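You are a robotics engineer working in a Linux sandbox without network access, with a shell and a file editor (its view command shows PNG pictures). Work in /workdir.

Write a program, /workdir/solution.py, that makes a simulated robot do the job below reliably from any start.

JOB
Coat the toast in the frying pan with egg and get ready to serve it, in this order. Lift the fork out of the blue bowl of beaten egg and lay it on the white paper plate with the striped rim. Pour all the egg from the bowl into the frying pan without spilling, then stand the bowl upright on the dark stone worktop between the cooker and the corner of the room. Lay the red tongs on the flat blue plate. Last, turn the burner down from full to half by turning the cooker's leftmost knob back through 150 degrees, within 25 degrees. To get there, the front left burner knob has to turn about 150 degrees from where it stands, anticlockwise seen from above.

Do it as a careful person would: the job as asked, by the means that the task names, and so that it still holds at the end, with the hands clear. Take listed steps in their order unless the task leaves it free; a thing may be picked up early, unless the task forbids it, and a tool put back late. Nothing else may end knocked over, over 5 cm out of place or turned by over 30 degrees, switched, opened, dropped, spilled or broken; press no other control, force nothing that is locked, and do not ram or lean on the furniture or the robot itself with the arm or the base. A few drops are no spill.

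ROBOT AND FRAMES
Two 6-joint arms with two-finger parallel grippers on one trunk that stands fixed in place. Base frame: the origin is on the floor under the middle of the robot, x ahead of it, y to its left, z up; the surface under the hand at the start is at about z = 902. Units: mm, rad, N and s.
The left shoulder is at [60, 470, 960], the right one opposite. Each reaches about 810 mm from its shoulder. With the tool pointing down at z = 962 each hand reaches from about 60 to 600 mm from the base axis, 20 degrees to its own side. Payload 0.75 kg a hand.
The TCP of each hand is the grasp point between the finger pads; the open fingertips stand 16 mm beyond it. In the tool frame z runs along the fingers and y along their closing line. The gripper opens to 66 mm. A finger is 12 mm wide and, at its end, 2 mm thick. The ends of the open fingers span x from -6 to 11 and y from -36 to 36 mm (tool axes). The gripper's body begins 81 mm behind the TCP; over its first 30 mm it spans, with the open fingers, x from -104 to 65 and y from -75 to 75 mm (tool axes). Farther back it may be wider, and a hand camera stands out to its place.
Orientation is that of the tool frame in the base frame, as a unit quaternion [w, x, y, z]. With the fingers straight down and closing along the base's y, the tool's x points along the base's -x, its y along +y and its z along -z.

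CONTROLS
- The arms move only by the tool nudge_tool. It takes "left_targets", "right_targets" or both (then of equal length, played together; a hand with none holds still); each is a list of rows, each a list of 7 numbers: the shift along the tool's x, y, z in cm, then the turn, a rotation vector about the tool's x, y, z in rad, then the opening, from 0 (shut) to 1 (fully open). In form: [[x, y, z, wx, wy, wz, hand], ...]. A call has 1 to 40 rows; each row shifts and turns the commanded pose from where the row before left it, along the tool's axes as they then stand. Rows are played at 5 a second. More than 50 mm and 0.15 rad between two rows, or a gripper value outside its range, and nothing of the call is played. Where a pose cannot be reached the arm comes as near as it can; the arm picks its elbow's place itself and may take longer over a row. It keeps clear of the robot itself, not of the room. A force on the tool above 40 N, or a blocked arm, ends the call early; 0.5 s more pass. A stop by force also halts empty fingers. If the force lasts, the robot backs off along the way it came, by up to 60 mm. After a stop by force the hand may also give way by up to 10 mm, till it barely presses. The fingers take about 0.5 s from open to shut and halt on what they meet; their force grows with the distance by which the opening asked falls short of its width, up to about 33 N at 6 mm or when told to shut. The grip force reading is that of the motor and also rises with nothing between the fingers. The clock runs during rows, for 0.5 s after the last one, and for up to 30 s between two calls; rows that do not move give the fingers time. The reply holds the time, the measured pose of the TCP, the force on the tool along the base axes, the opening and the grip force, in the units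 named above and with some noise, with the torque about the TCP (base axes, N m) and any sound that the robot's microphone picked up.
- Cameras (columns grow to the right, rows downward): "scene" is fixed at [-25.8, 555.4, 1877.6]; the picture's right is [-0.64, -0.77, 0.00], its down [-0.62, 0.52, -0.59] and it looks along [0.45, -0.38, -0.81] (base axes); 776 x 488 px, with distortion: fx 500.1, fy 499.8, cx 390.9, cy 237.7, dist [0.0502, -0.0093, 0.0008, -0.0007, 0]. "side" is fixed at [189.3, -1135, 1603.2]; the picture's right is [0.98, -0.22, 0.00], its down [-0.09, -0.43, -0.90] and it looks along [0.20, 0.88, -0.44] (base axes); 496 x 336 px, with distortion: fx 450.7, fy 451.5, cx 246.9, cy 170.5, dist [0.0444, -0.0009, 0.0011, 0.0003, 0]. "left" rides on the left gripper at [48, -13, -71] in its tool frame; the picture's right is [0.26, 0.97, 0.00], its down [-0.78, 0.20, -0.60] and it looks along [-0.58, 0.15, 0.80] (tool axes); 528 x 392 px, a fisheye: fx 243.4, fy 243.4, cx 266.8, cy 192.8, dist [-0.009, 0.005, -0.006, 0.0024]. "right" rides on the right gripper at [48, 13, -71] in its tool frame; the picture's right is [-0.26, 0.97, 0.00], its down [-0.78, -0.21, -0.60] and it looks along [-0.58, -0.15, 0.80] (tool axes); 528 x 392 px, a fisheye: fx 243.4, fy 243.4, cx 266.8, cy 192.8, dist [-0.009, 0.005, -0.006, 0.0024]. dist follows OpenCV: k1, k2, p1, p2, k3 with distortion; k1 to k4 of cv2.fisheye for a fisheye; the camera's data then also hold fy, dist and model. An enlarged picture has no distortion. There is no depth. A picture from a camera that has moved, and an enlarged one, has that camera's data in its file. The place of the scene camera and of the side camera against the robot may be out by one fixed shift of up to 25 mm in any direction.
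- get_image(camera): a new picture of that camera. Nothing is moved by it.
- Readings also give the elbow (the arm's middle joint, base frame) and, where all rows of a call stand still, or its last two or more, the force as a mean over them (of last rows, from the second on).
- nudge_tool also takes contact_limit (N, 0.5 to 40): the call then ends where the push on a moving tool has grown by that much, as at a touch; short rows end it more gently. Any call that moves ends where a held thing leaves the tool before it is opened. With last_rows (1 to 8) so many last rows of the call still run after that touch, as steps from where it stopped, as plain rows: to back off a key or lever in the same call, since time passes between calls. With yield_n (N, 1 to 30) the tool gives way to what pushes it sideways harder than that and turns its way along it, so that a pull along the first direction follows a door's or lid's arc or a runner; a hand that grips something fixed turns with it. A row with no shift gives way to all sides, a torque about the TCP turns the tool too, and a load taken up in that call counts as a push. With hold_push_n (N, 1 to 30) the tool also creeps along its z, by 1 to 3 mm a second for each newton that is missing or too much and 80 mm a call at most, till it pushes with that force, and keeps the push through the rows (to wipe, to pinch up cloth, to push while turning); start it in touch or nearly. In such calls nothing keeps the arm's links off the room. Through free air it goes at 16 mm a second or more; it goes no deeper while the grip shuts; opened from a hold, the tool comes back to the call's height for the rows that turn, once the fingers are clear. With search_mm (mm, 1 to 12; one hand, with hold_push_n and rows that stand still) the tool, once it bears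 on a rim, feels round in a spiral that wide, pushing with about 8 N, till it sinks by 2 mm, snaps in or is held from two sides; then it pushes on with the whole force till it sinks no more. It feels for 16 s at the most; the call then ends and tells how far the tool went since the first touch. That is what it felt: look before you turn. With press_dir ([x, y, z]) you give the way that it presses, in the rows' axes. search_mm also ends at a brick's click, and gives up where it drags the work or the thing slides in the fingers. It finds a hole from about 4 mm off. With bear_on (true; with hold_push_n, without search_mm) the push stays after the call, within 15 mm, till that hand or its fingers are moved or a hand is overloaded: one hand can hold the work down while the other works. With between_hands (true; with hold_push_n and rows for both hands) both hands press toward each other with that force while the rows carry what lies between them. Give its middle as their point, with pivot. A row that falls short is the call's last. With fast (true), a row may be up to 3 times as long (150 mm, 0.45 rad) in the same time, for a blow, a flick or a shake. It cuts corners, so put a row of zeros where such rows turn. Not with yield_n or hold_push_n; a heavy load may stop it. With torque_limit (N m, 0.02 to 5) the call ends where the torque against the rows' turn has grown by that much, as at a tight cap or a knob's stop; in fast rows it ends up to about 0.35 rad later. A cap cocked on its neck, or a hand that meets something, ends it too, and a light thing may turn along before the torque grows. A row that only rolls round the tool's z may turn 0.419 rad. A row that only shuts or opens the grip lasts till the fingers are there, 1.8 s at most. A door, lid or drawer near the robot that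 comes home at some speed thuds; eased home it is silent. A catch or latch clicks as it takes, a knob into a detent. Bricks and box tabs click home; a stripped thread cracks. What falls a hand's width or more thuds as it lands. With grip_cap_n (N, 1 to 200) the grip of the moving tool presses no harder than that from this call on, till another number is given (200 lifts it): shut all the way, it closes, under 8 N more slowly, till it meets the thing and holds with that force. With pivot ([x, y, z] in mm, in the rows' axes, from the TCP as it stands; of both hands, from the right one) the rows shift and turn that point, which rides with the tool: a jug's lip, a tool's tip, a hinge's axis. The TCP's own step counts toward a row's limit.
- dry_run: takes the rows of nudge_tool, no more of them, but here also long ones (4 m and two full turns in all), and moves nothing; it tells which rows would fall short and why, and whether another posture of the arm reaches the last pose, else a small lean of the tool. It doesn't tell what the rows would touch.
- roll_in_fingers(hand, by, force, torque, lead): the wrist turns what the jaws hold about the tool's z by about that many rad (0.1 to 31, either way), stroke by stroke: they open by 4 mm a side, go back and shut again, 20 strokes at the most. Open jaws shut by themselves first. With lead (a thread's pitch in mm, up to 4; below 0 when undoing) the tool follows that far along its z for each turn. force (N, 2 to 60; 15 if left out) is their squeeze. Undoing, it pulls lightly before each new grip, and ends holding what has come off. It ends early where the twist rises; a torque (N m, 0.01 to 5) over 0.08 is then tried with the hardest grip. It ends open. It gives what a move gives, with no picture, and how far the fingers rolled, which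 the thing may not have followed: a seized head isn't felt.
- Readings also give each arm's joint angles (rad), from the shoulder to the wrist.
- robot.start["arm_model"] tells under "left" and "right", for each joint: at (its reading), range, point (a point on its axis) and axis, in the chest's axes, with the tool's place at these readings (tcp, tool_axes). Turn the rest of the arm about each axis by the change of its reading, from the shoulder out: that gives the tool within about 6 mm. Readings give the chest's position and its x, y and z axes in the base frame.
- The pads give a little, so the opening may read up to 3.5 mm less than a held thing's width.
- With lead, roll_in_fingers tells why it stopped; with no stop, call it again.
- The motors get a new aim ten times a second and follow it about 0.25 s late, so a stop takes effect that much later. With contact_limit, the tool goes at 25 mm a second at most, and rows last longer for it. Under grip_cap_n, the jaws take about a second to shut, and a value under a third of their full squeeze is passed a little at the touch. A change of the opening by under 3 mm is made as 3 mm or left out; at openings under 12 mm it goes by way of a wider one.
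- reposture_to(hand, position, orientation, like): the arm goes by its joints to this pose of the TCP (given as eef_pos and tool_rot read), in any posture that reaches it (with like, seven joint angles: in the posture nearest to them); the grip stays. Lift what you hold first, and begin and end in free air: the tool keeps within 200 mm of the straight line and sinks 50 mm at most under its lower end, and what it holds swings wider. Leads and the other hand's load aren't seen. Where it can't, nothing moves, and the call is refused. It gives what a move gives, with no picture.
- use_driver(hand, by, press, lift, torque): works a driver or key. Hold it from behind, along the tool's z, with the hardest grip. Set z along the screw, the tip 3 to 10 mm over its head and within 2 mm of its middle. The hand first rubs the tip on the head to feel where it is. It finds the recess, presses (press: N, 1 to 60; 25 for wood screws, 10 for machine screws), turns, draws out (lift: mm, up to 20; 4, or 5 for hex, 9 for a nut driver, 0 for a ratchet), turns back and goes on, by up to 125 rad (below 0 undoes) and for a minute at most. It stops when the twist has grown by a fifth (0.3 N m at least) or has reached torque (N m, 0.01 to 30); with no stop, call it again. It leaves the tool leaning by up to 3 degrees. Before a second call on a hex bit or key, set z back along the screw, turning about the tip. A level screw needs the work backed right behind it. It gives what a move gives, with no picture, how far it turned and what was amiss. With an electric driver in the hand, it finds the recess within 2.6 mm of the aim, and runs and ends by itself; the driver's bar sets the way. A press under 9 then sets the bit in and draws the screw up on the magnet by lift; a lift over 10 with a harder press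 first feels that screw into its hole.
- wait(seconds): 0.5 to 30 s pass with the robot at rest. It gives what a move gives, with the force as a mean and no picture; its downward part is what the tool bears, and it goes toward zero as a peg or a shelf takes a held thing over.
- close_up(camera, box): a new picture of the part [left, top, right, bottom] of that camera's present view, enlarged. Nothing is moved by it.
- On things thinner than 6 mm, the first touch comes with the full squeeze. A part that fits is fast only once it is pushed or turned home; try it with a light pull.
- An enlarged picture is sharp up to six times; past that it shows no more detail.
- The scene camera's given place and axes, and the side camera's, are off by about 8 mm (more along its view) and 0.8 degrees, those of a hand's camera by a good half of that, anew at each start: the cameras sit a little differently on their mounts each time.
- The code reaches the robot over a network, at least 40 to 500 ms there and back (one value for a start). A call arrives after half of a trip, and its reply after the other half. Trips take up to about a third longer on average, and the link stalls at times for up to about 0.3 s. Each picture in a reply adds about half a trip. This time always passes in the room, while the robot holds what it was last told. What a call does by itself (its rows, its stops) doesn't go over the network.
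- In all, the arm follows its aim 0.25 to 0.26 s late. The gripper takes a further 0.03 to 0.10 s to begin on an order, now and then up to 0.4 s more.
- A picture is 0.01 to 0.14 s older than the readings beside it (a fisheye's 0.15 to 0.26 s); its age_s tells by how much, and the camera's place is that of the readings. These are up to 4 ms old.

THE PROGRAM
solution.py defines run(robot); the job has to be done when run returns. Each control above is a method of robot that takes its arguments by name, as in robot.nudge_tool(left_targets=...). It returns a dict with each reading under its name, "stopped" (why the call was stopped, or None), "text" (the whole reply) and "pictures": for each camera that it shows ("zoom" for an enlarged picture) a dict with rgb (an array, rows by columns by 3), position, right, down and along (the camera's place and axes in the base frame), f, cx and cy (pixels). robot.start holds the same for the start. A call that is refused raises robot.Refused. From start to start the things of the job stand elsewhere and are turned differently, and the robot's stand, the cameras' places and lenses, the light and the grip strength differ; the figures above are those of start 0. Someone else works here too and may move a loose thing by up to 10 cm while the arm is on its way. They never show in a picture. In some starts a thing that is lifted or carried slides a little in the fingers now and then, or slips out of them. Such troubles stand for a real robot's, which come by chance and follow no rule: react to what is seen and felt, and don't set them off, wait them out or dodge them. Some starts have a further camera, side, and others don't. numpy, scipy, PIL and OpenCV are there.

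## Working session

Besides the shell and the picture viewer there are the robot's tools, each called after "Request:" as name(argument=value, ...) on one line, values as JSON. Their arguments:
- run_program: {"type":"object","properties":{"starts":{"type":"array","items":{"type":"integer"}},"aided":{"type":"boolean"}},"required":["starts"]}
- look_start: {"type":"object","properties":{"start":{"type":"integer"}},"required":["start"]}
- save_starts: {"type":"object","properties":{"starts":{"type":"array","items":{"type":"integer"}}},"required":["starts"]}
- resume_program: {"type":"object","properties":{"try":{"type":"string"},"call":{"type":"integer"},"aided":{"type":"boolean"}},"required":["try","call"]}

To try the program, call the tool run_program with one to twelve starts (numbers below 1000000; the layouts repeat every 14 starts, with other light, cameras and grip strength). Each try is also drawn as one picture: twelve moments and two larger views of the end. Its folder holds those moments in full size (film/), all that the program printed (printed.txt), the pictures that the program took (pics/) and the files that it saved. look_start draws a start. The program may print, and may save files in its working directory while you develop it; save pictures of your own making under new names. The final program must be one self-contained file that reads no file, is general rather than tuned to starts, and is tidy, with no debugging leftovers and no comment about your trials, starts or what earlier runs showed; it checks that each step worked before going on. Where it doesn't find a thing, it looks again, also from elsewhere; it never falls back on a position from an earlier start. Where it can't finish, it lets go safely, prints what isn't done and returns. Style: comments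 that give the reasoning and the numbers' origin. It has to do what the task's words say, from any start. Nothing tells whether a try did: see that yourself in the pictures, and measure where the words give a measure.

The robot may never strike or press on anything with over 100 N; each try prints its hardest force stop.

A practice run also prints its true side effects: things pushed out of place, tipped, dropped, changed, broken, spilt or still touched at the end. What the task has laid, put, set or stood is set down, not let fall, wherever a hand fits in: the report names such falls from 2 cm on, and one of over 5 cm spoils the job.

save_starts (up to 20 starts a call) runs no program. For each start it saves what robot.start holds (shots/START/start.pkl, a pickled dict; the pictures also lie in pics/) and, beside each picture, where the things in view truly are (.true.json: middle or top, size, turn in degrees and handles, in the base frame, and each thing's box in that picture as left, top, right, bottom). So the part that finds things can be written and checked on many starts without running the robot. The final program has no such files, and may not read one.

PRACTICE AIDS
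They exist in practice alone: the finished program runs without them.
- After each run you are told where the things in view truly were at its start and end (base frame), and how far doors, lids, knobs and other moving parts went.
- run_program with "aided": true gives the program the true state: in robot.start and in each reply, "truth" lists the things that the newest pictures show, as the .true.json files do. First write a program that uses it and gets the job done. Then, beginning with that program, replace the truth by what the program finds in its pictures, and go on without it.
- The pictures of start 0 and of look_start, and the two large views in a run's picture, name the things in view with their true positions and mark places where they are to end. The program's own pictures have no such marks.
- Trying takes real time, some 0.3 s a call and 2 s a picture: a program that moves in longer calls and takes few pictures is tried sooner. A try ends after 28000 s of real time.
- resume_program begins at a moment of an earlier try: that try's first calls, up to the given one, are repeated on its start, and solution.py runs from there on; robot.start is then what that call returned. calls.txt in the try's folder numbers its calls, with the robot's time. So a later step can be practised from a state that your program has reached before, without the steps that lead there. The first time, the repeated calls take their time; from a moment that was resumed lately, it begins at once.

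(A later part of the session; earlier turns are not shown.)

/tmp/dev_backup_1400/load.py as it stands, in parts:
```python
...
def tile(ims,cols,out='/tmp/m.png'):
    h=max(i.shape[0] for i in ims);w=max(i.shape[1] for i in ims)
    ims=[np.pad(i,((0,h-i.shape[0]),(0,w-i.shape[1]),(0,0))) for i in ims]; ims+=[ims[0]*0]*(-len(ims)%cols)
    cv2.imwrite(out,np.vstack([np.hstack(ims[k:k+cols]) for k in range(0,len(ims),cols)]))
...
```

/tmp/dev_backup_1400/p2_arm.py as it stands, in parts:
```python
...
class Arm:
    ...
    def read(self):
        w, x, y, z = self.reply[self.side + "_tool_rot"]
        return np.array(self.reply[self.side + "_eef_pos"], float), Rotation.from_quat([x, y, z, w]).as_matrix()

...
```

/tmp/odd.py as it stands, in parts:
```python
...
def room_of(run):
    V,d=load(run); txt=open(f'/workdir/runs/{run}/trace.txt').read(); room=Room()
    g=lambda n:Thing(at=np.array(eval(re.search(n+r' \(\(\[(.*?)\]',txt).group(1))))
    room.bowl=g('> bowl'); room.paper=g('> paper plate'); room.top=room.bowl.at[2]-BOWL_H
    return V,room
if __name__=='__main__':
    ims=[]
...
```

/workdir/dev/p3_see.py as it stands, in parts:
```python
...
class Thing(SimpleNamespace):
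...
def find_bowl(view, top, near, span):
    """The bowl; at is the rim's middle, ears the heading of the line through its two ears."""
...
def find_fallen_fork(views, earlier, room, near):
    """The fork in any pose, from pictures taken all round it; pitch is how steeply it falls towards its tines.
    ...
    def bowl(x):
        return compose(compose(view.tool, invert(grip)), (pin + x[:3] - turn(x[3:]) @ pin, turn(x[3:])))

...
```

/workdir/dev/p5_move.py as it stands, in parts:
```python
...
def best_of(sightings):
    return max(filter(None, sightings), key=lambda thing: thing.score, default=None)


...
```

View /tmp/m.png

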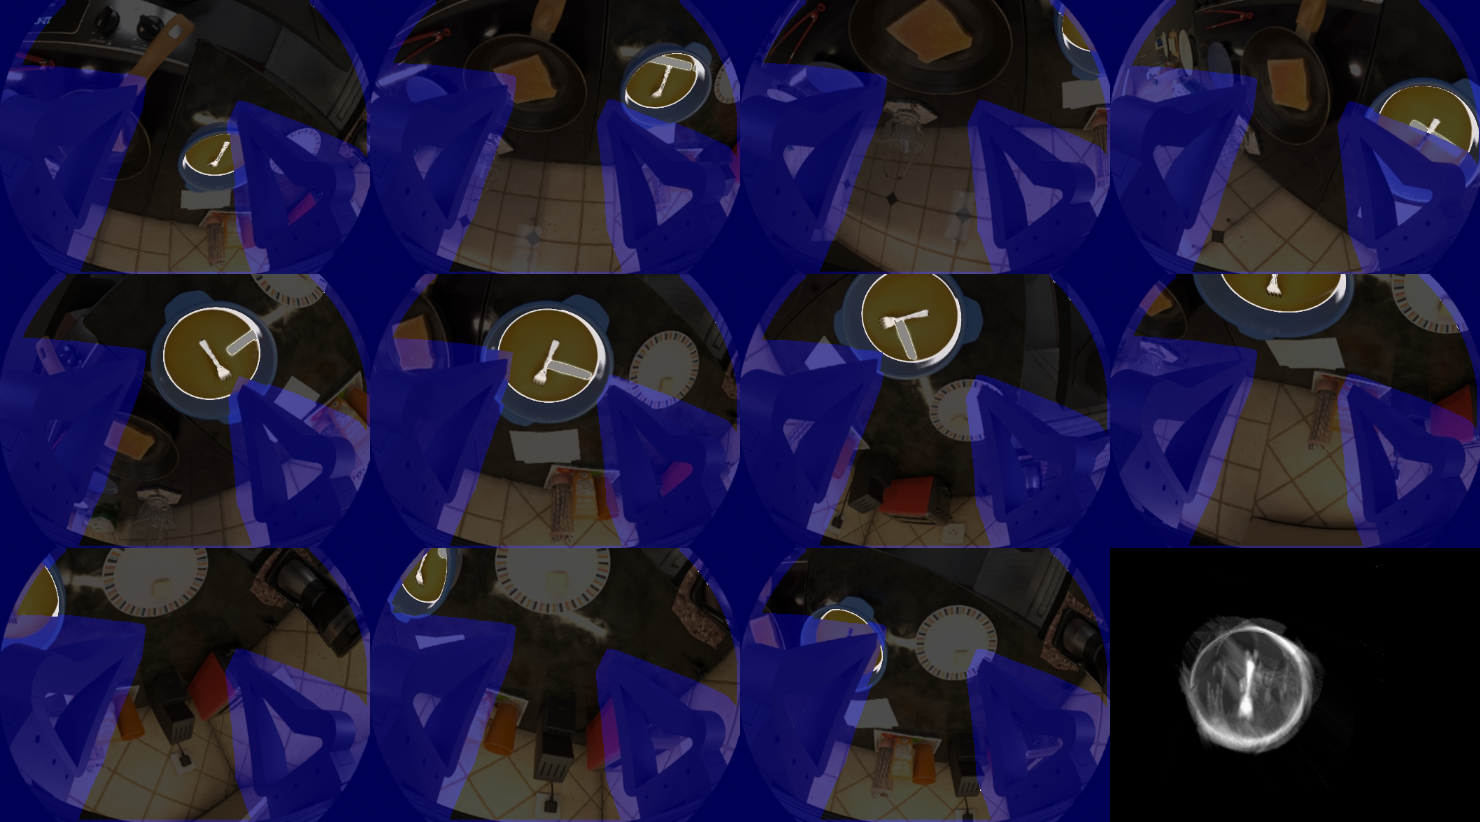

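Request:
run_program(starts=[16,20,21,24,26,27,29,15], aided=true)

```text
start 16: the program ran to its end; ended at 186 s after 109 calls; force stops 0; side effects: fork was dropped, not set down; salad fork was let fall 8 cm into its place; picture: runs/018_start16/film.png
truly, at the start (base frame, mm): salad fork middle [514.0, 267.0, 930.0], turned -6.0 degrees; paper plate middle [459.0, 484.0, 923.0], turned -175.0 degrees; plastic bowl middle [515.0, 266.0, 943.0], turned -16.0 degrees; frying pan middle [466.0, 25.0, 955.0], turned 155.0 degrees; corner worktop top [650.0, 410.0, 914.0], turned -90.0 degrees; tongs middle [415.0, -285.0, 929.0], turned -90.0 degrees; side plate middle [581.0, -330.0, 924.0], turned -9.0 degrees; front left burner knob middle [300.0, 52.0, 901.0], turned to 300.0 degrees (shut 0.0, open 300.0); rear right burner knob middle [300.0, -443.0, 901.0], turned to 0.0 degrees (shut 0.0, open 300.0); front right burner knob middle [300.0, -532.0, 901.0], turned to 0.0 degrees (shut 0.0, open 300.0); oven dial middle [289.0, -335.0, 899.0], turned to 0.0 degrees (shut 0.0, open 280.0); rear left burner knob middle [300.0, -37.0, 901.0], turned to 0.0 degrees (shut 0.0, open 300.0); buttered toast middle [539.0, -8.0, 926.0]
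truly, at the end (base frame, mm): salad fork middle [496.0, 461.0, 928.0], turned -29.0 degrees; paper plate middle [457.0, 489.0, 923.0], turned -180.0 degrees; plastic bowl middle [515.0, 266.0, 943.0], turned -16.0 degrees; frying pan middle [466.0, 25.0, 955.0], turned 155.0 degrees; corner worktop top [650.0, 410.0, 914.0], turned -90.0 degrees; tongs middle [415.0, -285.0, 929.0], turned -90.0 degrees; side plate middle [581.0, -330.0, 924.0], turned -9.0 degrees; front left burner knob middle [300.0, 52.0, 901.0], turned to 300.0 degrees (shut 0.0, open 300.0); butter pat middle [484.0, 508.0, 921.0]; rear right burner knob middle [300.0, -443.0, 901.0], turned to 0.0 degrees (shut 0.0, open 300.0); front right burner knob middle [300.0, -532.0, 901.0], turned to 0.0 degrees (shut 0.0, open 300.0); oven dial middle [289.0, -335.0, 899.0], turned to 0.0 degrees (shut 0.0, open 280.0); right browning dial middle [581.0, 748.0, 957.0], turned to 100.0 degrees (shut 0.0, open 250.0); steel carafe middle [326.0, 734.0, 980.0], turned -32.0 degrees; coffee maker lid middle [314.0, 744.0, 1143.0], turned to -0.0 degrees (shut 0.0, open 95.0); coffee maker middle [306.0, 785.0, 1026.0], turned 10.0 degrees
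truly, parts that move: front left burner knob turns from 0 (shut) to 300 (open) degrees: 300 at the start, 300 to 300 on the way, 300 at the end; rear right burner knob turns from 0 (shut) to 300 (open) degrees: 0 at the start, 0 to 0 on the way, 0 at the end; front right burner knob turns from 0 (shut) to 300 (open) degrees: 0 at the start, 0 to 0 on the way, 0 at the end; oven dial turns from 0 (shut) to 280 (open) degrees: 0 at the start, 0 to 0 on the way, 0 at the end; rear left burner knob turns from 0 (shut) to 300 (open) degrees: 0 at the start, 0 to 0 on the way, 0 at the end; coffee maker lid turns from 0 (shut) to 95 (open) degrees: -0 at the start, -0 to -0 on the way, -0 at the end; coffee maker switch slides from 0 (shut) to 16 (open) mm: 0 at the start, 0 to 0 on the way, 0 at the end; right browning dial turns from 0 (shut) to 250 (open) degrees: 100 at the start, 100 to 100 on the way, 100 at the end

start 20: the program ran to its end; ended at 1002 s after 508 calls; force stops 1, the hardest at 40 N; side effects: spilled 57 ml or g; spilled 14 ml, which were soaked up; fork was dropped, not set down; something was spilt; salad fork was let fall 9 cm into its place; picture: runs/018_start20/film.png
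truly, at the start (base frame, mm): salad fork middle [514.0, 267.0, 930.0], turned -6.0 degrees; paper plate middle [549.0, 593.0, 923.0], turned 30.0 degrees; plastic bowl middle [515.0, 266.0, 943.0], turned -16.0 degrees; frying pan middle [466.0, 25.0, 955.0], turned 155.0 degrees; corner worktop top [650.0, 410.0, 914.0], turned -90.0 degrees; tongs middle [415.0, -285.0, 929.0], turned -90.0 degrees; side plate middle [570.0, -270.0, 924.0], turned -90.0 degrees; front left burner knob middle [300.0, 52.0, 901.0], turned to 300.0 degrees (shut 0.0, open 300.0); rear right burner knob middle [300.0, -443.0, 901.0], turned to 0.0 degrees (shut 0.0, open 300.0); front right burner knob middle [300.0, -532.0, 901.0], turned to 0.0 degrees (shut 0.0, open 300.0); oven dial middle [289.0, -335.0, 899.0], turned to 0.0 degrees (shut 0.0, open 280.0); rear left burner knob middle [300.0, -37.0, 901.0], turned to 0.0 degrees (shut 0.0, open 300.0)
truly, at the end (base frame, mm): salad fork middle [502.0, 223.0, 928.0], turned -33.0 degrees; paper plate middle [521.0, 597.0, 923.0], turned 51.0 degrees; plastic bowl middle [525.0, 264.0, 943.0], turned -5.0 degrees; frying pan middle [466.0, 25.0, 955.0], turned 155.0 degrees; corner worktop top [650.0, 410.0, 914.0], turned -90.0 degrees; tongs middle [415.0, -285.0, 929.0], turned -90.0 degrees; side plate middle [570.0, -270.0, 924.0], turned -90.0 degrees; front left burner knob middle [300.0, 52.0, 901.0], turned to 300.0 degrees (shut 0.0, open 300.0); oven dial middle [289.0, -335.0, 899.0], turned to 0.0 degrees (shut 0.0, open 280.0); rear right burner knob middle [300.0, -443.0, 901.0], turned to 0.0 degrees (shut 0.0, open 300.0); front right burner knob middle [300.0, -532.0, 901.0], turned to 0.0 degrees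 (shut 0.0, open 300.0); coffee maker switch middle [316.0, 688.0, 1126.0], slid to 0.0 (shut 0.0, open 16.0); coffee maker lid middle [314.0, 744.0, 1143.0], turned to -0.0 degrees (shut 0.0, open 95.0); butter pat middle [518.0, 564.0, 921.0]; steel carafe middle [326.0, 734.0, 980.0], turned -32.0 degrees; rear left burner knob middle [300.0, -37.0, 901.0], turned to 0.0 degrees (shut 0.0, open 300.0)
truly, parts that move: front left burner knob turns from 0 (shut) to 300 (open) degrees: 300 at the start, 300 to 300 on the way, 300 at the end; rear right burner knob turns from 0 (shut) to 300 (open) degrees: 0 at the start, 0 to 0 on the way, 0 at the end; front right burner knob turns from 0 (shut) to 300 (open) degrees: 0 at the start, 0 to 0 on the way, 0 at the end; oven dial turns from 0 (shut) to 280 (open) degrees: 0 at the start, 0 to 0 on the way, 0 at the end; rear left burner knob turns from 0 (shut) to 300 (open) degrees: 0 at the start, 0 to 0 on the way, 0 at the end; coffee maker lid turns from 0 (shut) to 95 (open) degrees: -0 at the start, -0 to -0 on the way, -0 at the end; coffee maker switch slides from 0 (shut) to 16 (open) mm: 0 at the start, 0 to 0 on the way, 0 at the end; right browning dial turns from 0 (shut) to 250 (open) degrees: 100 at the start, 100 to 100 on the way, 100 at the end
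Stopped while laying the fork on the paper plate: the fork or the plate is out of reach.
Not done: laying the fork on the paper plate; pouring the egg into the pan; standing the bowl on the worktop; laying the tongs on the blue plate; turning the burner down

start 21: the program ran to its end; ended at 149 s after 79 calls; force stops 0; side effects: none; picture: runs/018_start21/film.png
truly, at the start (base frame, mm): salad fork middle [564.0, 267.0, 930.0], turned -6.0 degrees; paper plate middle [525.0, 502.0, 923.0], turned -70.0 degrees; plastic bowl middle [565.0, 266.0, 943.0], turned -16.0 degrees; frying pan middle [516.0, 25.0, 955.0], turned 155.0 degrees; corner worktop top [700.0, 410.0, 914.0], turned -90.0 degrees; tongs middle [465.0, -285.0, 929.0], turned -90.0 degrees; side plate middle [629.0, -314.0, 924.0], turned -103.0 degrees; front left burner knob middle [350.0, 52.0, 901.0], turned to 300.0 degrees (shut 0.0, open 300.0); rear right burner knob middle [350.0, -443.0, 901.0], turned to 0.0 degrees (shut 0.0, open 300.0); front right burner knob middle [350.0, -532.0, 901.0], turned to 0.0 degrees (shut 0.0, open 300.0); oven dial middle [339.0, -335.0, 899.0], turned to 0.0 degrees (shut 0.0, open 280.0); rear left burner knob middle [350.0, -37.0, 901.0], turned to 0.0 degrees (shut 0.0, open 300.0); buttered toast middle [589.0, -8.0, 926.0]
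truly, at the end (base frame, mm): salad fork middle [557.0, 533.0, 928.0], turned 45.0 degrees; paper plate middle [523.0, 501.0, 923.0], turned -70.0 degrees; plastic bowl middle [565.0, 266.0, 943.0], turned -16.0 degrees; frying pan middle [516.0, 25.0, 955.0], turned 155.0 degrees; corner worktop top [700.0, 410.0, 914.0], turned -90.0 degrees; tongs middle [465.0, -285.0, 929.0], turned -90.0 degrees; side plate middle [629.0, -314.0, 924.0], turned -103.0 degrees; front left burner knob middle [350.0, 52.0, 901.0], turned to 300.0 degrees (shut 0.0, open 300.0); butter pat middle [497.0, 520.0, 921.0]; coffee maker switch middle [366.0, 688.0, 1126.0], slid to 0.0 (shut 0.0, open 16.0); rear right burner knob middle [350.0, -443.0, 901.0], turned to 0.0 degrees (shut 0.0, open 300.0); front right burner knob middle [350.0, -532.0, 901.0], turned to 0.0 degrees (shut 0.0, open 300.0); right browning dial middle [631.0, 748.0, 957.0], turned to 100.0 degrees (shut 0.0, open 250.0); coffee maker lid middle [364.0, 744.0, 1143.0], turned to -0.0 degrees (shut 0.0, open 95.0); steel carafe middle [376.0, 734.0, 980.0], turned -32.0 degrees; oven dial middle [339.0, -335.0, 899.0], turned to 0.0 degrees (shut 0.0, open 280.0)
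truly, parts that move: front left burner knob turns from 0 (shut) to 300 (open) degrees: 300 at the start, 300 to 300 on the way, 300 at the end; rear right burner knob turns from 0 (shut) to 300 (open) degrees: 0 at the start, 0 to 0 on the way, 0 at the end; front right burner knob turns from 0 (shut) to 300 (open) degrees: 0 at the start, 0 to 0 on the way, 0 at the end; oven dial turns from 0 (shut) to 280 (open) degrees: 0 at the start, 0 to 0 on the way, 0 at the end; rear left burner knob turns from 0 (shut) to 300 (open) degrees: 0 at the start, 0 to 0 on the way, 0 at the end; pan cabinet drawer slides from 0 (shut) to 392 (open) mm: 0 at the start, 0 to 0 on the way, 0 at the end; coffee maker switch slides from 0 (shut) to 16 (open) mm: 0 at the start, 0 to 0 on the way, 0 at the end; coffee maker lid turns from 0 (shut) to 95 (open) degrees: -0 at the start, -0 to -0 on the way, -0 at the end

start 24: the program ran to its end; ended at 154 s after 97 calls; force stops 0; side effects: spilled 97 ml or g; fork was dropped, not set down; something was spilt; salad fork was let fall 6 cm into its place; picture: runs/018_start24/film.png
truly, at the start (base frame, mm): salad fork middle [514.0, 267.0, 930.0], turned -6.0 degrees; paper plate middle [480.0, 516.0, 923.0], turned 158.0 degrees; plastic bowl middle [515.0, 266.0, 943.0], turned -16.0 degrees; frying pan middle [466.0, 25.0, 955.0], turned 155.0 degrees; corner worktop top [650.0, 410.0, 914.0], turned -90.0 degrees; tongs middle [415.0, -285.0, 929.0], turned -90.0 degrees; side plate middle [554.0, -302.0, 924.0], turned 93.0 degrees; front left burner knob middle [300.0, 52.0, 901.0], turned to 300.0 degrees (shut 0.0, open 300.0); rear right burner knob middle [300.0, -443.0, 901.0],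 turned to 0.0 degrees (shut 0.0, open 300.0); front right burner knob middle [300.0, -532.0, 901.0], turned to 0.0 degrees (shut 0.0, open 300.0); oven dial middle [289.0, -335.0, 899.0], turned to 0.0 degrees (shut 0.0, open 280.0); rear left burner knob middle [300.0, -37.0, 901.0], turned to 0.0 degrees (shut 0.0, open 300.0); buttered toast middle [539.0, -8.0, 926.0]
truly, at the end (base frame, mm): salad fork middle [467.0, 334.0, 955.0], turned -49.0 degrees; paper plate middle [480.0, 516.0, 923.0], turned 158.0 degrees; plastic bowl middle [533.0, 258.0, 943.0], turned -15.0 degrees; frying pan middle [466.0, 25.0, 955.0], turned 155.0 degrees; corner worktop top [650.0, 410.0, 914.0], turned -90.0 degrees; tongs middle [415.0, -285.0, 929.0], turned -90.0 degrees; side plate middle [554.0, -302.0, 924.0], turned 93.0 degrees; front left burner knob middle [300.0, 52.0, 901.0], turned to 300.0 degrees (shut 0.0, open 300.0); oven dial middle [289.0, -335.0, 899.0], turned to 0.0 degrees (shut 0.0, open 280.0); rear right burner knob middle [300.0, -443.0, 901.0], turned to 0.0 degrees (shut 0.0, open 300.0); front right burner knob middle [300.0, -532.0, 901.0], turned to 0.0 degrees (shut 0.0, open 300.0); coffee maker switch middle [316.0, 688.0, 1126.0], slid to 0.0 (shut 0.0, open 16.0); butter pat middle [512.0, 523.0, 921.0]; coffee maker lid middle [314.0, 744.0, 1143.0], turned to -0.0 degrees (shut 0.0, open 95.0); steel carafe middle [326.0, 734.0, 980.0], turned -32.0 degrees; rear left burner knob middle [300.0, -37.0, 901.0], turned to 0.0 degrees (shut 0.0, open 300.0)
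truly, parts that move: front left burner knob turns from 0 (shut) to 300 (open) degrees: 300 at the start, 300 to 300 on the way, 300 at the end; rear right burner knob turns from 0 (shut) to 300 (open) degrees: 0 at the start, 0 to 0 on the way, 0 at the end; front right burner knob turns from 0 (shut) to 300 (open) degrees: 0 at the start, 0 to 0 on the way, 0 at the end; oven dial turns from 0 (shut) to 280 (open) degrees: 0 at the start, 0 to 0 on the way, 0 at the end; rear left burner knob turns from 0 (shut) to 300 (open) degrees: 0 at the start, 0 to 0 on the way, 0 at the end; pan cabinet drawer slides from 0 (shut) to 392 (open) mm: 0 at the start, 0 to 0 on the way, 0 at the end; coffee maker switch slides from 0 (shut) to 16 (open) mm: 0 at the start, 0 to 0 on the way, 0 at the end; coffee maker lid turns from 0 (shut) to 95 (open) degrees: -0 at the start, -0 to -0 on the way, -0 at the end
Stopped while laying the fork on the paper plate: the fork or the plate is out of reach.
Not done: laying the fork on the paper plate; pouring the egg into the pan; standing the bowl on the worktop; laying the tongs on the blue plate; turning the burner down

start 26: the program ran to its end; ended at 133 s after 78 calls; force stops 0; side effects: none; picture: runs/018_start26/film.png
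truly, at the start (base frame, mm): salad fork middle [564.0, 317.0, 930.0], turned -6.0 degrees; paper plate middle [625.0, 598.0, 923.0], turned 61.0 degrees; plastic bowl middle [565.0, 316.0, 943.0], turned -16.0 degrees; frying pan middle [516.0, 75.0, 955.0], turned 155.0 degrees; corner worktop top [700.0, 460.0, 914.0], turned -90.0 degrees; tongs middle [465.0, -235.0, 929.0], turned -90.0 degrees; side plate middle [614.0, -281.0, 924.0], turned -179.0 degrees; front left burner knob middle [350.0, 102.0, 901.0], turned to 300.0 degrees (shut 0.0, open 300.0); front right burner knob middle [350.0, -482.0, 901.0], turned to 0.0 degrees (shut 0.0, open 300.0); rear right burner knob middle [350.0, -393.0, 901.0], turned to 0.0 degrees (shut 0.0, open 300.0); oven dial middle [339.0, -285.0, 899.0], turned to 0.0 degrees (shut 0.0, open 280.0); rear left burner knob middle [350.0, 13.0, 901.0], turned to 0.0 degrees (shut 0.0, open 300.0)
truly, at the end (base frame, mm): salad fork middle [620.0, 598.0, 936.0], turned -1.0 degrees; paper plate middle [632.0, 598.0, 923.0], turned 60.0 degrees; plastic bowl middle [565.0, 316.0, 943.0], turned -16.0 degrees; frying pan middle [516.0, 75.0, 955.0], turned 155.0 degrees; corner worktop top [700.0, 460.0, 914.0], turned -90.0 degrees; tongs middle [465.0, -235.0, 929.0], turned -90.0 degrees; side plate middle [614.0, -281.0, 924.0], turned -179.0 degrees; front left burner knob middle [350.0, 102.0, 901.0], turned to 300.0 degrees (shut 0.0, open 300.0); butter pat middle [635.0, 566.0, 921.0]; right browning dial middle [631.0, 798.0, 957.0], turned to 100.0 degrees (shut 0.0, open 250.0); right toaster lever middle [701.0, 824.0, 1010.0], slid to -0.0 (shut 0.0, open 52.0); front right burner knob middle [350.0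, -482.0, 901.0], turned to 0.0 degrees (shut 0.0, open 300.0); rear right burner knob middle [350.0, -393.0, 901.0], turned to 0.0 degrees (shut 0.0, open 300.0); empty slotted block middle [840.0, 700.0, 1011.0], turned -82.0 degrees; steel carafe middle [376.0, 784.0, 980.0], turned -32.0 degrees; coffee maker lid middle [364.0, 794.0, 1143.0], turned to -0.0 degrees (shut 0.0, open 95.0)
truly, parts that move: front left burner knob turns from 0 (shut) to 300 (open) degrees: 300 at the start, 300 to 300 on the way, 300 at the end; front right burner knob turns from 0 (shut) to 300 (open) degrees: 0 at the start, 0 to 0 on the way, 0 at the end; rear right burner knob turns from 0 (shut) to 300 (open) degrees: 0 at the start, 0 to 0 on the way, 0 at the end; oven dial turns from 0 (shut) to 280 (open) degrees: 0 at the start, 0 to 0 on the way, 0 at the end; rear left burner knob turns from 0 (shut) to 300 (open) degrees: 0 at the start, 0 to 0 on the way, 0 at the end; coffee maker lid turns from 0 (shut) to 95 (open) degrees: -0 at the start, -0 to -0 on the way, -0 at the end; coffee maker switch slides from 0 (shut) to 16 (open) mm: 0 at the start, 0 to 0 on the way, 0 at the end; right browning dial turns from 0 (shut) to 250 (open) degrees: 100 at the start, 100 to 100 on the way, 100 at the end

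start 27: the program ran to its end; ended at 134 s after 79 calls; force stops 0; side effects: none; picture: runs/018_start27/film.png
truly, at the start (base frame, mm): salad fork middle [564.0, 267.0, 930.0], turned -6.0 degrees; paper plate middle [614.0, 600.0, 923.0], turned -176.0 degrees; plastic bowl middle [565.0, 266.0, 943.0], turned -16.0 degrees; frying pan middle [516.0, 25.0, 955.0], turned 155.0 degrees; corner worktop top [700.0, 410.0, 914.0], turned -90.0 degrees; tongs middle [465.0, -285.0, 929.0], turned -90.0 degrees; side plate middle [642.0, -341.0, 924.0], turned 88.0 degrees; front left burner knob middle [350.0, 52.0, 901.0], turned to 300.0 degrees (shut 0.0, open 300.0); rear right burner knob middle [350.0, -443.0, 901.0], turned to 0.0 degrees (shut 0.0, open 300.0); front right burner knob middle [350.0, -532.0, 901.0], turned to 0.0 degrees (shut 0.0, open 300.0); oven dial middle [339.0, -335.0, 899.0], turned to 0.0 degrees (shut 0.0, open 280.0); rear left burner knob middle [350.0, -37.0, 901.0], turned to 0.0 degrees (shut 0.0, open 300.0)
truly, at the end (base frame, mm): salad fork middle [616.0, 599.0, 928.0], turned -30.0 degrees; paper plate middle [615.0, 598.0, 923.0], turned -176.0 degrees; plastic bowl middle [565.0, 266.0, 943.0], turned -16.0 degrees; frying pan middle [516.0, 25.0, 955.0], turned 155.0 degrees; corner worktop top [700.0, 410.0, 914.0], turned -90.0 degrees; tongs middle [465.0, -285.0, 929.0], turned -90.0 degrees; side plate middle [642.0, -341.0, 924.0], turned 88.0 degrees; front left burner knob middle [350.0, 52.0, 901.0], turned to 300.0 degrees (shut 0.0, open 300.0); butter pat middle [640.0, 619.0, 921.0]; right cancel button middle [631.0, 781.0, 966.0], slid to -0.0 (shut 0.0, open 2.0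); steel carafe middle [376.0, 734.0, 980.0], turned -32.0 degrees; left toaster lever middle [689.0, 835.0, 1010.0], slid to -0.0 (shut 0.0, open 52.0); toaster middle [736.0, 812.0, 991.0], turned -79.0 degrees; rear right burner knob middle [350.0, -443.0, 901.0], turned to 0.0 degrees (shut 0.0, open 300.0); coffee maker lid middle [364.0, 744.0, 1143.0], turned to -0.0 degrees (shut 0.0, open 95.0); front right burner knob middle [350.0, -532.0, 901.0], turned to 0.0 degrees (shut 0.0, open 300.0)
truly, parts that move: front left burner knob turns from 0 (shut) to 300 (open) degrees: 300 at the start, 300 to 300 on the way, 300 at the end; rear right burner knob turns from 0 (shut) to 300 (open) degrees: 0 at the start, 0 to 0 on the way, 0 at the end; front right burner knob turns from 0 (shut) to 300 (open) degrees: 0 at the start, 0 to 0 on the way, 0 at the end; oven dial turns from 0 (shut) to 280 (open) degrees: 0 at the start, 0 to 0 on the way, 0 at the end; rear left burner knob turns from 0 (shut) to 300 (open) degrees: 0 at the start, 0 to 0 on the way, 0 at the end; coffee maker switch slides from 0 (shut) to 16 (open) mm: 0 at the start, 0 to 0 on the way, 0 at the end; coffee maker lid turns from 0 (shut) to 95 (open) degrees: -0 at the start, -0 to -0 on the way, -0 at the end; pan cabinet drawer slides from 0 (shut) to 392 (open) mm: 0 at the start, 0 to 0 on the way, 0 at the end

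start 29: the program ran to its end; ended at 130 s after 80 calls; force stops 0; side effects: none; picture: runs/018_start29/film.png
truly, at the start (base frame, mm): salad fork middle [514.0, 267.0, 930.0], turned -6.0 degrees; paper plate middle [555.0, 573.0, 923.0], turned 144.0 degrees; plastic bowl middle [515.0, 266.0, 943.0], turned -16.0 degrees; frying pan middle [466.0, 25.0, 955.0], turned 155.0 degrees; corner worktop top [650.0, 410.0, 914.0], turned -90.0 degrees; tongs middle [415.0, -285.0, 929.0], turned -90.0 degrees; side plate middle [570.0, -270.0, 924.0], turned -90.0 degrees; front left burner knob middle [300.0, 52.0, 901.0], turned to 300.0 degrees (shut 0.0, open 300.0); rear right burner knob middle [300.0, -443.0, 901.0], turned to 0.0 degrees (shut 0.0, open 300.0); front right burner knob middle [300.0, -532.0, 901.0], turned to 0.0 degrees (shut 0.0, open 300.0); oven dial middle [289.0, -335.0, 899.0], turned to 0.0 degrees (shut 0.0, open 280.0); rear left burner knob middle [300.0, -37.0, 901.0], turned to 0.0 degrees (shut 0.0, open 300.0)
truly, at the end (base frame, mm): salad fork middle [555.0, 552.0, 935.0], turned 87.0 degrees; paper plate middle [555.0, 574.0, 923.0], turned 145.0 degrees; plastic bowl middle [515.0, 266.0, 943.0], turned -16.0 degrees; frying pan middle [466.0, 25.0, 955.0], turned 155.0 degrees; corner worktop top [650.0, 410.0, 914.0], turned -90.0 degrees; tongs middle [415.0, -285.0, 929.0], turned -90.0 degrees; side plate middle [570.0, -270.0, 924.0], turned -90.0 degrees; front left burner knob middle [300.0, 52.0, 901.0], turned to 300.0 degrees (shut 0.0, open 300.0); butter pat middle [587.0, 574.0, 921.0]; right browning dial middle [581.0, 748.0, 957.0], turned to 100.0 degrees (shut 0.0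, open 250.0); right toaster lever middle [651.0, 774.0, 1010.0], slid to -0.0 (shut 0.0, open 52.0); rear right burner knob middle [300.0, -443.0, 901.0], turned to 0.0 degrees (shut 0.0, open 300.0); coffee maker switch middle [316.0, 688.0, 1126.0], slid to 0.0 (shut 0.0, open 16.0); front right burner knob middle [300.0, -532.0, 901.0], turned to 0.0 degrees (shut 0.0, open 300.0); empty slotted block middle [790.0, 650.0, 1011.0], turned -82.0 degrees; left browning dial middle [565.0, 832.0, 957.0], turned to 100.0 degrees (shut 0.0, open 250.0)
truly, parts that move: front left burner knob turns from 0 (shut) to 300 (open) degrees: 300 at the start, 300 to 300 on the way, 300 at the end; rear right burner knob turns from 0 (shut) to 300 (open) degrees: 0 at the start, 0 to 0 on the way, 0 at the end; front right burner knob turns from 0 (shut) to 300 (open) degrees: 0 at the start, 0 to 0 on the way, 0 at the end; oven dial turns from 0 (shut) to 280 (open) degrees: 0 at the start, 0 to 0 on the way, 0 at the end; rear left burner knob turns from 0 (shut) to 300 (open) degrees: 0 at the start, 0 to 0 on the way, 0 at the end; pan cabinet drawer slides from 0 (shut) to 392 (open) mm: 0 at the start, 0 to 0 on the way, 0 at the end; coffee maker switch slides from 0 (shut) to 16 (open) mm: 0 at the start, 0 to 0 on the way, 0 at the end; coffee maker lid turns from 0 (shut) to 95 (open) degrees: -0 at the start, -0 to -0 on the way, -0 at the end

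start 15: the program ran to its end; ended at 134 s after 80 calls; force stops 0; side effects: none; picture: runs/018_start15/film.png
truly, at the start (base frame, mm): salad fork middle [514.0, 267.0, 930.0], turned -6.0 degrees; paper plate middle [555.0, 573.0, 923.0], turned 144.0 degrees; plastic bowl middle [515.0, 266.0, 943.0], turned -16.0 degrees; frying pan middle [466.0, 25.0, 955.0], turned 155.0 degrees; corner worktop top [650.0, 410.0, 914.0], turned -90.0 degrees; tongs middle [415.0, -285.0, 929.0], turned -90.0 degrees; side plate middle [570.0, -270.0, 924.0], turned -90.0 degrees; front left burner knob middle [300.0, 52.0, 901.0], turned to 300.0 degrees (shut 0.0, open 300.0); rear right burner knob middle [300.0, -443.0, 901.0], turned to 0.0 degrees (shut 0.0, open 300.0); front right burner knob middle [300.0, -532.0, 901.0], turned to 0.0 degrees (shut 0.0, open 300.0); oven dial middle [289.0, -335.0, 899.0], turned to 0.0 degrees (shut 0.0, open 280.0); rear left burner knob middle [300.0, -37.0, 901.0], turned to 0.0 degrees (shut 0.0, open 300.0); buttered toast middle [539.0, -8.0, 926.0]
truly, at the end (base frame, mm): salad fork middle [552.0, 563.0, 936.0], turned 74.0 degrees; paper plate middle [554.0, 576.0, 923.0], turned 143.0 degrees; plastic bowl middle [515.0, 266.0, 943.0], turned -16.0 degrees; frying pan middle [466.0, 25.0, 955.0], turned 155.0 degrees; corner worktop top [650.0, 410.0, 914.0], turned -90.0 degrees; tongs middle [415.0, -285.0, 929.0], turned -90.0 degrees; side plate middle [570.0, -270.0, 924.0], turned -90.0 degrees; front left burner knob middle [300.0, 52.0, 901.0], turned to 300.0 degrees (shut 0.0, open 300.0); butter pat middle [587.0, 575.0, 921.0]; right toaster lever middle [651.0, 774.0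, 1010.0], slid to -0.0 (shut 0.0, open 52.0); rear right burner knob middle [300.0, -443.0, 901.0], turned to 0.0 degrees (shut 0.0, open 300.0); front right burner knob middle [300.0, -532.0, 901.0], turned to 0.0 degrees (shut 0.0, open 300.0); empty slotted block middle [790.0, 650.0, 1011.0], turned -82.0 degrees; steel carafe middle [326.0, 734.0, 980.0], turned -32.0 degrees; left browning dial middle [565.0, 832.0, 957.0], turned to 100.0 degrees (shut 0.0, open 250.0); oven dial middle [289.0, -335.0, 899.0], turned to 0.0 degrees (shut 0.0, open 280.0)
truly, parts that move: front left burner knob turns from 0 (shut) to 300 (open) degrees: 300 at the start, 300 to 300 on the way, 300 at the end; rear right burner knob turns from 0 (shut) to 300 (open) degrees: 0 at the start, 0 to 0 on the way, 0 at the end; front right burner knob turns from 0 (shut) to 300 (open) degrees: 0 at the start, 0 to 0 on the way, 0 at the end; oven dial turns from 0 (shut) to 280 (open) degrees: 0 at the start, 0 to 0 on the way, 0 at the end; rear left burner knob turns from 0 (shut) to 300 (open) degrees: 0 at the start, 0 to 0 on the way, 0 at the end; coffee maker switch slides from 0 (shut) to 16 (open) mm: 0 at the start, 0 to 0 on the way, 0 at the end; coffee maker lid turns from 0 (shut) to 95 (open) degrees: -0 at the start, -0 to -0 on the way, -0 at the end; right browning dial turns from 0 (shut) to 250 (open) degrees: 100 at the start, 100 to 100 on the way, 100 at the end
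```

```bash
cd /workdir && for s in 16 20 21 24 26 27 29 15; do echo == $s; sed -n '/DROP/,$p' runs/018_start$s/trace.txt | grep -E "DROP|fallen|TAKE|> fork|slipped|lay |> grip|force" | sed -E "s/\(\(\[[^]]*\]\), \(\[[^]]*\]\), [0-9.]*\)//; s/'box.*//; s/\[\([0-9.]+, \(\[.*//" | cut -c1-250 | head -14; done
```

```text
== 16
  > DROP 0.628 [ 469.5  412.2 1030.6]
  > slipped [469.2 412.7 939. ]
  > fallen fork [469.2 412.7 939. ] (([458.7, 453.2, 949.2]), yaw=1.315, pitch=0.557, score=0.591)  [{'name': 'salad fork', 'centre': [463.0, 431.0, 931.0], 'size': [136.0, 22.0, 24.0], 'yaw': -89.0, 'tilt': 33, 'foot_top_z': [914.0, 947.0]}]
  > grip [0. 0. 5.]
  > TAKE FAILED
  > fallen fork [458.7 453.2 949.2] (([456.1, 449.3, 939.1]), yaw=1.466, pitch=0.469, score=0.694)  [{'name': 'salad fork', 'centre': [465.0, 430.0, 928.0], 'size': [136.0, 22.0, 24.0], 'yaw': -84.0, 'tilt': 1, 'foot_top_z': [914.0, 941.0]}]
  > grip [0. 0. 5.]
  > lay 9.355 150.0
  > fork (([491.1, 465.8, 934. ]), score=0.592, yaw=2.652) 
== 20
  > DROP 0.1 [ 516.9  294.3 1028.8]
  > slipped [517.1 294.4 940.6]
  > fallen fork [517.1 294.4 940.6] (([454.4, 315.2, 956.1]), yaw=0.959, pitch=0.805, score=0.622)  [{'name': 'salad fork', 'centre': [512.0, 242.0, 926.0], 'size': [136.0, 22.0, 24.0], 'yaw': -15.0, 'tilt': 169, 'foot_top_z': [902.0, 951.0]}]
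  > grip [-1.   0.   4.9]
  > lay 5.206 105.000
  > fork None 
  > fork None 
  > fork None 
  > fallen fork [454.9 314.9 956.1] (([460.2, 315.2, 947. ]), yaw=0.938, pitch=0.701, score=0.518)  [{'name': 'salad fork', 'centre': [515.0, 215.0, 928.0], 'size': [136.0, 22.0, 24.0], 'yaw': -5.0, 'tilt': 111, 'foot_top_z': [908.0, 949.0]}]
  > grip [-1.   0.   4.9]
  > lay 5.340 105.000
   t=324.7 wall=1647 l n=6  p=[463. 317. 970.] off=[ 1.1  0.2 23.9] rot=[-1.2 -1.5 -0.2] m=112 F=[-6.  2. -2.] w=3.6 g=33.3 stopped in row 4 (left hand): the force on the tool passed its limit at 40 N (the readings are from after the stop); the comma
  > fork None 
  > fork None 
== 21
  > DROP 0.201 [ 552.   311.9 1026.1]
  > slipped [552.2 312.3 936.6]
  > fallen fork [552.2 312.3 936.6] (([523.8, 305.7, 968.2]), yaw=-2.985, pitch=-0.269, score=0.642)  [{'name': 'salad fork', 'centre': [541.0, 309.0, 958.0], 'size': [136.0, 22.0, 24.0], 'yaw': 4.0, 'tilt': 25, 'foot_top_z': [918.0, 997.0]}]
  > grip [ 2.  -0.   4.6]
  > lay 3.727 -135.0
  > fork (([552.9, 528.7, 931.6]), score=0.553, yaw=3.804) 
== 24
  > DROP 0.256 [ 496.5  332.1 1026.2]
  > slipped [496.3 332.3 935.2]
  > fallen fork [496.3 332.3 935.2] (([440.9, 308.2, 956.4]), yaw=-2.115, pitch=-0.876, score=0.565)  [{'name': 'salad fork', 'centre': [473.0, 370.0, 954.0], 'size': [136.0, 22.0, 24.0], 'yaw': -75.0, 'tilt': 26, 'foot_top_z': [913.0, 994.0]}]
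  > grip [ 2.  -0.   4.6]
  > TAKE FAILED
  > fallen fork [440.9 308.2 956.4] (([596.6, 192.8, 968.9]), yaw=0.528, pitch=0.189, score=0.688)  [{'name': 'salad fork', 'centre': [467.0, 334.0, 955.0], 'size': [136.0, 22.0, 24.0], 'yaw': -49.0, 'tilt': 27, 'foot_top_z': [913.0, 997.0]}]
== 26
  > DROP 0.213 [ 573.7  375.3 1022.5]
  > slipped [573.6 375.3 936. ]
  > fallen fork [573.6 375.3 936. ] (([527.3, 462.7, 926.8]), yaw=0.031, pitch=-0.194, score=0.559)  [{'name': 'salad fork', 'centre': [546.0, 465.0, 926.0], 'size': [136.0, 22.0, 24.0], 'yaw': 1.0, 'tilt': 0, 'foot_top_z': [913.0, 938.0]}]
  > grip [-2.   0.   4.6]
  > lay 0.146 0.0
  > fork (([627., 600., 931.]), score=0.581, yaw=-0.017) 
== 27
  > DROP 0.694 [ 588.9  488.6 1005.8]
  > slipped [588.9 488.7 937.2]
  > fallen fork [588.9 488.7 937.2] (([604.6, 433.1, 919.9]), yaw=0.085, pitch=0.060, score=0.783)  [{'name': 'salad fork', 'centre': [621.0, 436.0, 922.0], 'size': [136.0, 22.0, 24.0], 'yaw': 2.0, 'tilt': 169, 'foot_top_z': [898.0, 947.0]}]
  > grip [-2.   0.   4.6]
  > lay 14.080 -29.999
  > fork (([598.6, 607.6, 932.2]), score=0.547, yaw=5.777) 
== 29
  > DROP 0.100 [ 519.3  301.3 1024.7]
  > slipped [519.6 301.6 936.3]
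  > fallen fork [519.6 301.6 936.3] (([521.3, 258.5, 935.5]), yaw=0.148, pitch=0.159, score=0.597)  [{'name': 'salad fork', 'centre': [514.0, 259.0, 930.0], 'size': [136.0, 22.0, 24.0], 'yaw': 6.0, 'tilt': 0, 'foot_top_z': [917.0, 942.0]}]
  > grip [-2.   0.   4.6]
  > lay 17.774 90.0
  > fork (([555.3, 543.6, 931.3]), score=0.494, yaw=1.535) 
== 15
  > DROP 0.561 [ 532.2  423.6 1002.5]
  > slipped [532.6 424.  937.2]
  > fallen fork [532.6 424.  937.2] (([518.9, 412. , 931.3]), yaw=0.677, pitch=0.006, score=0.576)  [{'name': 'salad fork', 'centre': [531.0, 423.0, 926.0], 'size': [136.0, 22.0, 24.0], 'yaw': 38.0, 'tilt': 0, 'foot_top_z': [913.0, 938.0]}]
  > grip [-1.   0.   4.9]
  > lay 12.091 75.0
  > fork (([549.6, 551.2, 932.2]), score=0.479, yaw=1.308) 
```

```bash
cd /workdir && cat > /tmp/t6.py <<'EOF'
exec(open('/tmp/odd.py').read().split("if __name__")[0])
def cases(run):
    V,room=room_of(run); txt=open(f'/workdir/runs/{run}/trace.txt').read(); last=0; out=[]
    for l in txt.splitlines():
        m=re.match(r'\s+view (\d+)',l)
        if m: last=int(m.group(1))
        if '> fallen fork' in l:
            near=np.array([float(x) for x in re.search(r'fallen fork \[(.*?)\]',l).group(1).split()])
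            t=[t for v in V[last-10:last+1] for t in v.truth or [] if 'fork' in t['name']]
            out.append((V[last-10:last+1],V[:11],room,near,t[-1]))
    return out
def show(views,k=None):
    ims=[]
    for v in views:
        o=v.layers['steel']; im=np.repeat((np.nan_to_num(o)*255).astype(np.uint8)[...,None],3,2); im[np.isnan(o)]=(120,0,0); ims.append((im,v.rgb[...,::-1].copy()))
    return ims
if __name__=='__main__':
    out=[]
    for run in sys.argv[1:]:
        views,early,room,near,t=cases(run)[0]
        room.bowl=best_of(find_bowl(v,room.top,room.bowl.at,130) for v in views)
        f=find_fallen_fork(views,early,room,near); print(f,t['centre'],t['yaw'],room.bowl.at)
        ims=show(views)
        s=find_fallen_fork.debug[0].max(2); s=cv2.resize(np.repeat((s*255).astype(np.uint8)[...,None],3,2),(392,392))
        out+=[ims[5][1],ims[5][0],ims[4][0],ims[6][0],s]
    tile([cv2.resize(i,None,fx=0.7,fy=0.7) for i in out],5)
EOF
python3 /tmp/t6.py 018_start20 018_start24 018_start16 018_start21
```

```text
Thing(at=array([454.6, 315.9, 954.9]), yaw=-2.184533722319749, pitch=-0.8252400966445838, score=0.6190509786547287) [512.0, 242.0, 926.0] -15.0 [519.3 265.1 976.3]
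Thing(at=array([447.4, 318.1, 945.1]), yaw=-2.1544346759817765, pitch=-0.8532569639865393, score=0.5306458628366858) [473.0, 370.0, 954.0] -75.0 [511.  264.9 971.1]
Thing(at=array([457.6, 450.3, 951.9]), yaw=1.318211650738594, pitch=0.5691917996276444, score=0.5915177461325305) [463.0, 431.0, 931.0] -89.0 [517.  265.3 974.4]
Thing(at=array([528.1, 307. , 967.1]), yaw=-3.024084561737501, pitch=-0.2677110694178852, score=0.6379354765328203) [541.0, 309.0, 958.0] 4.0 [568.2 265.5 970.9]
```

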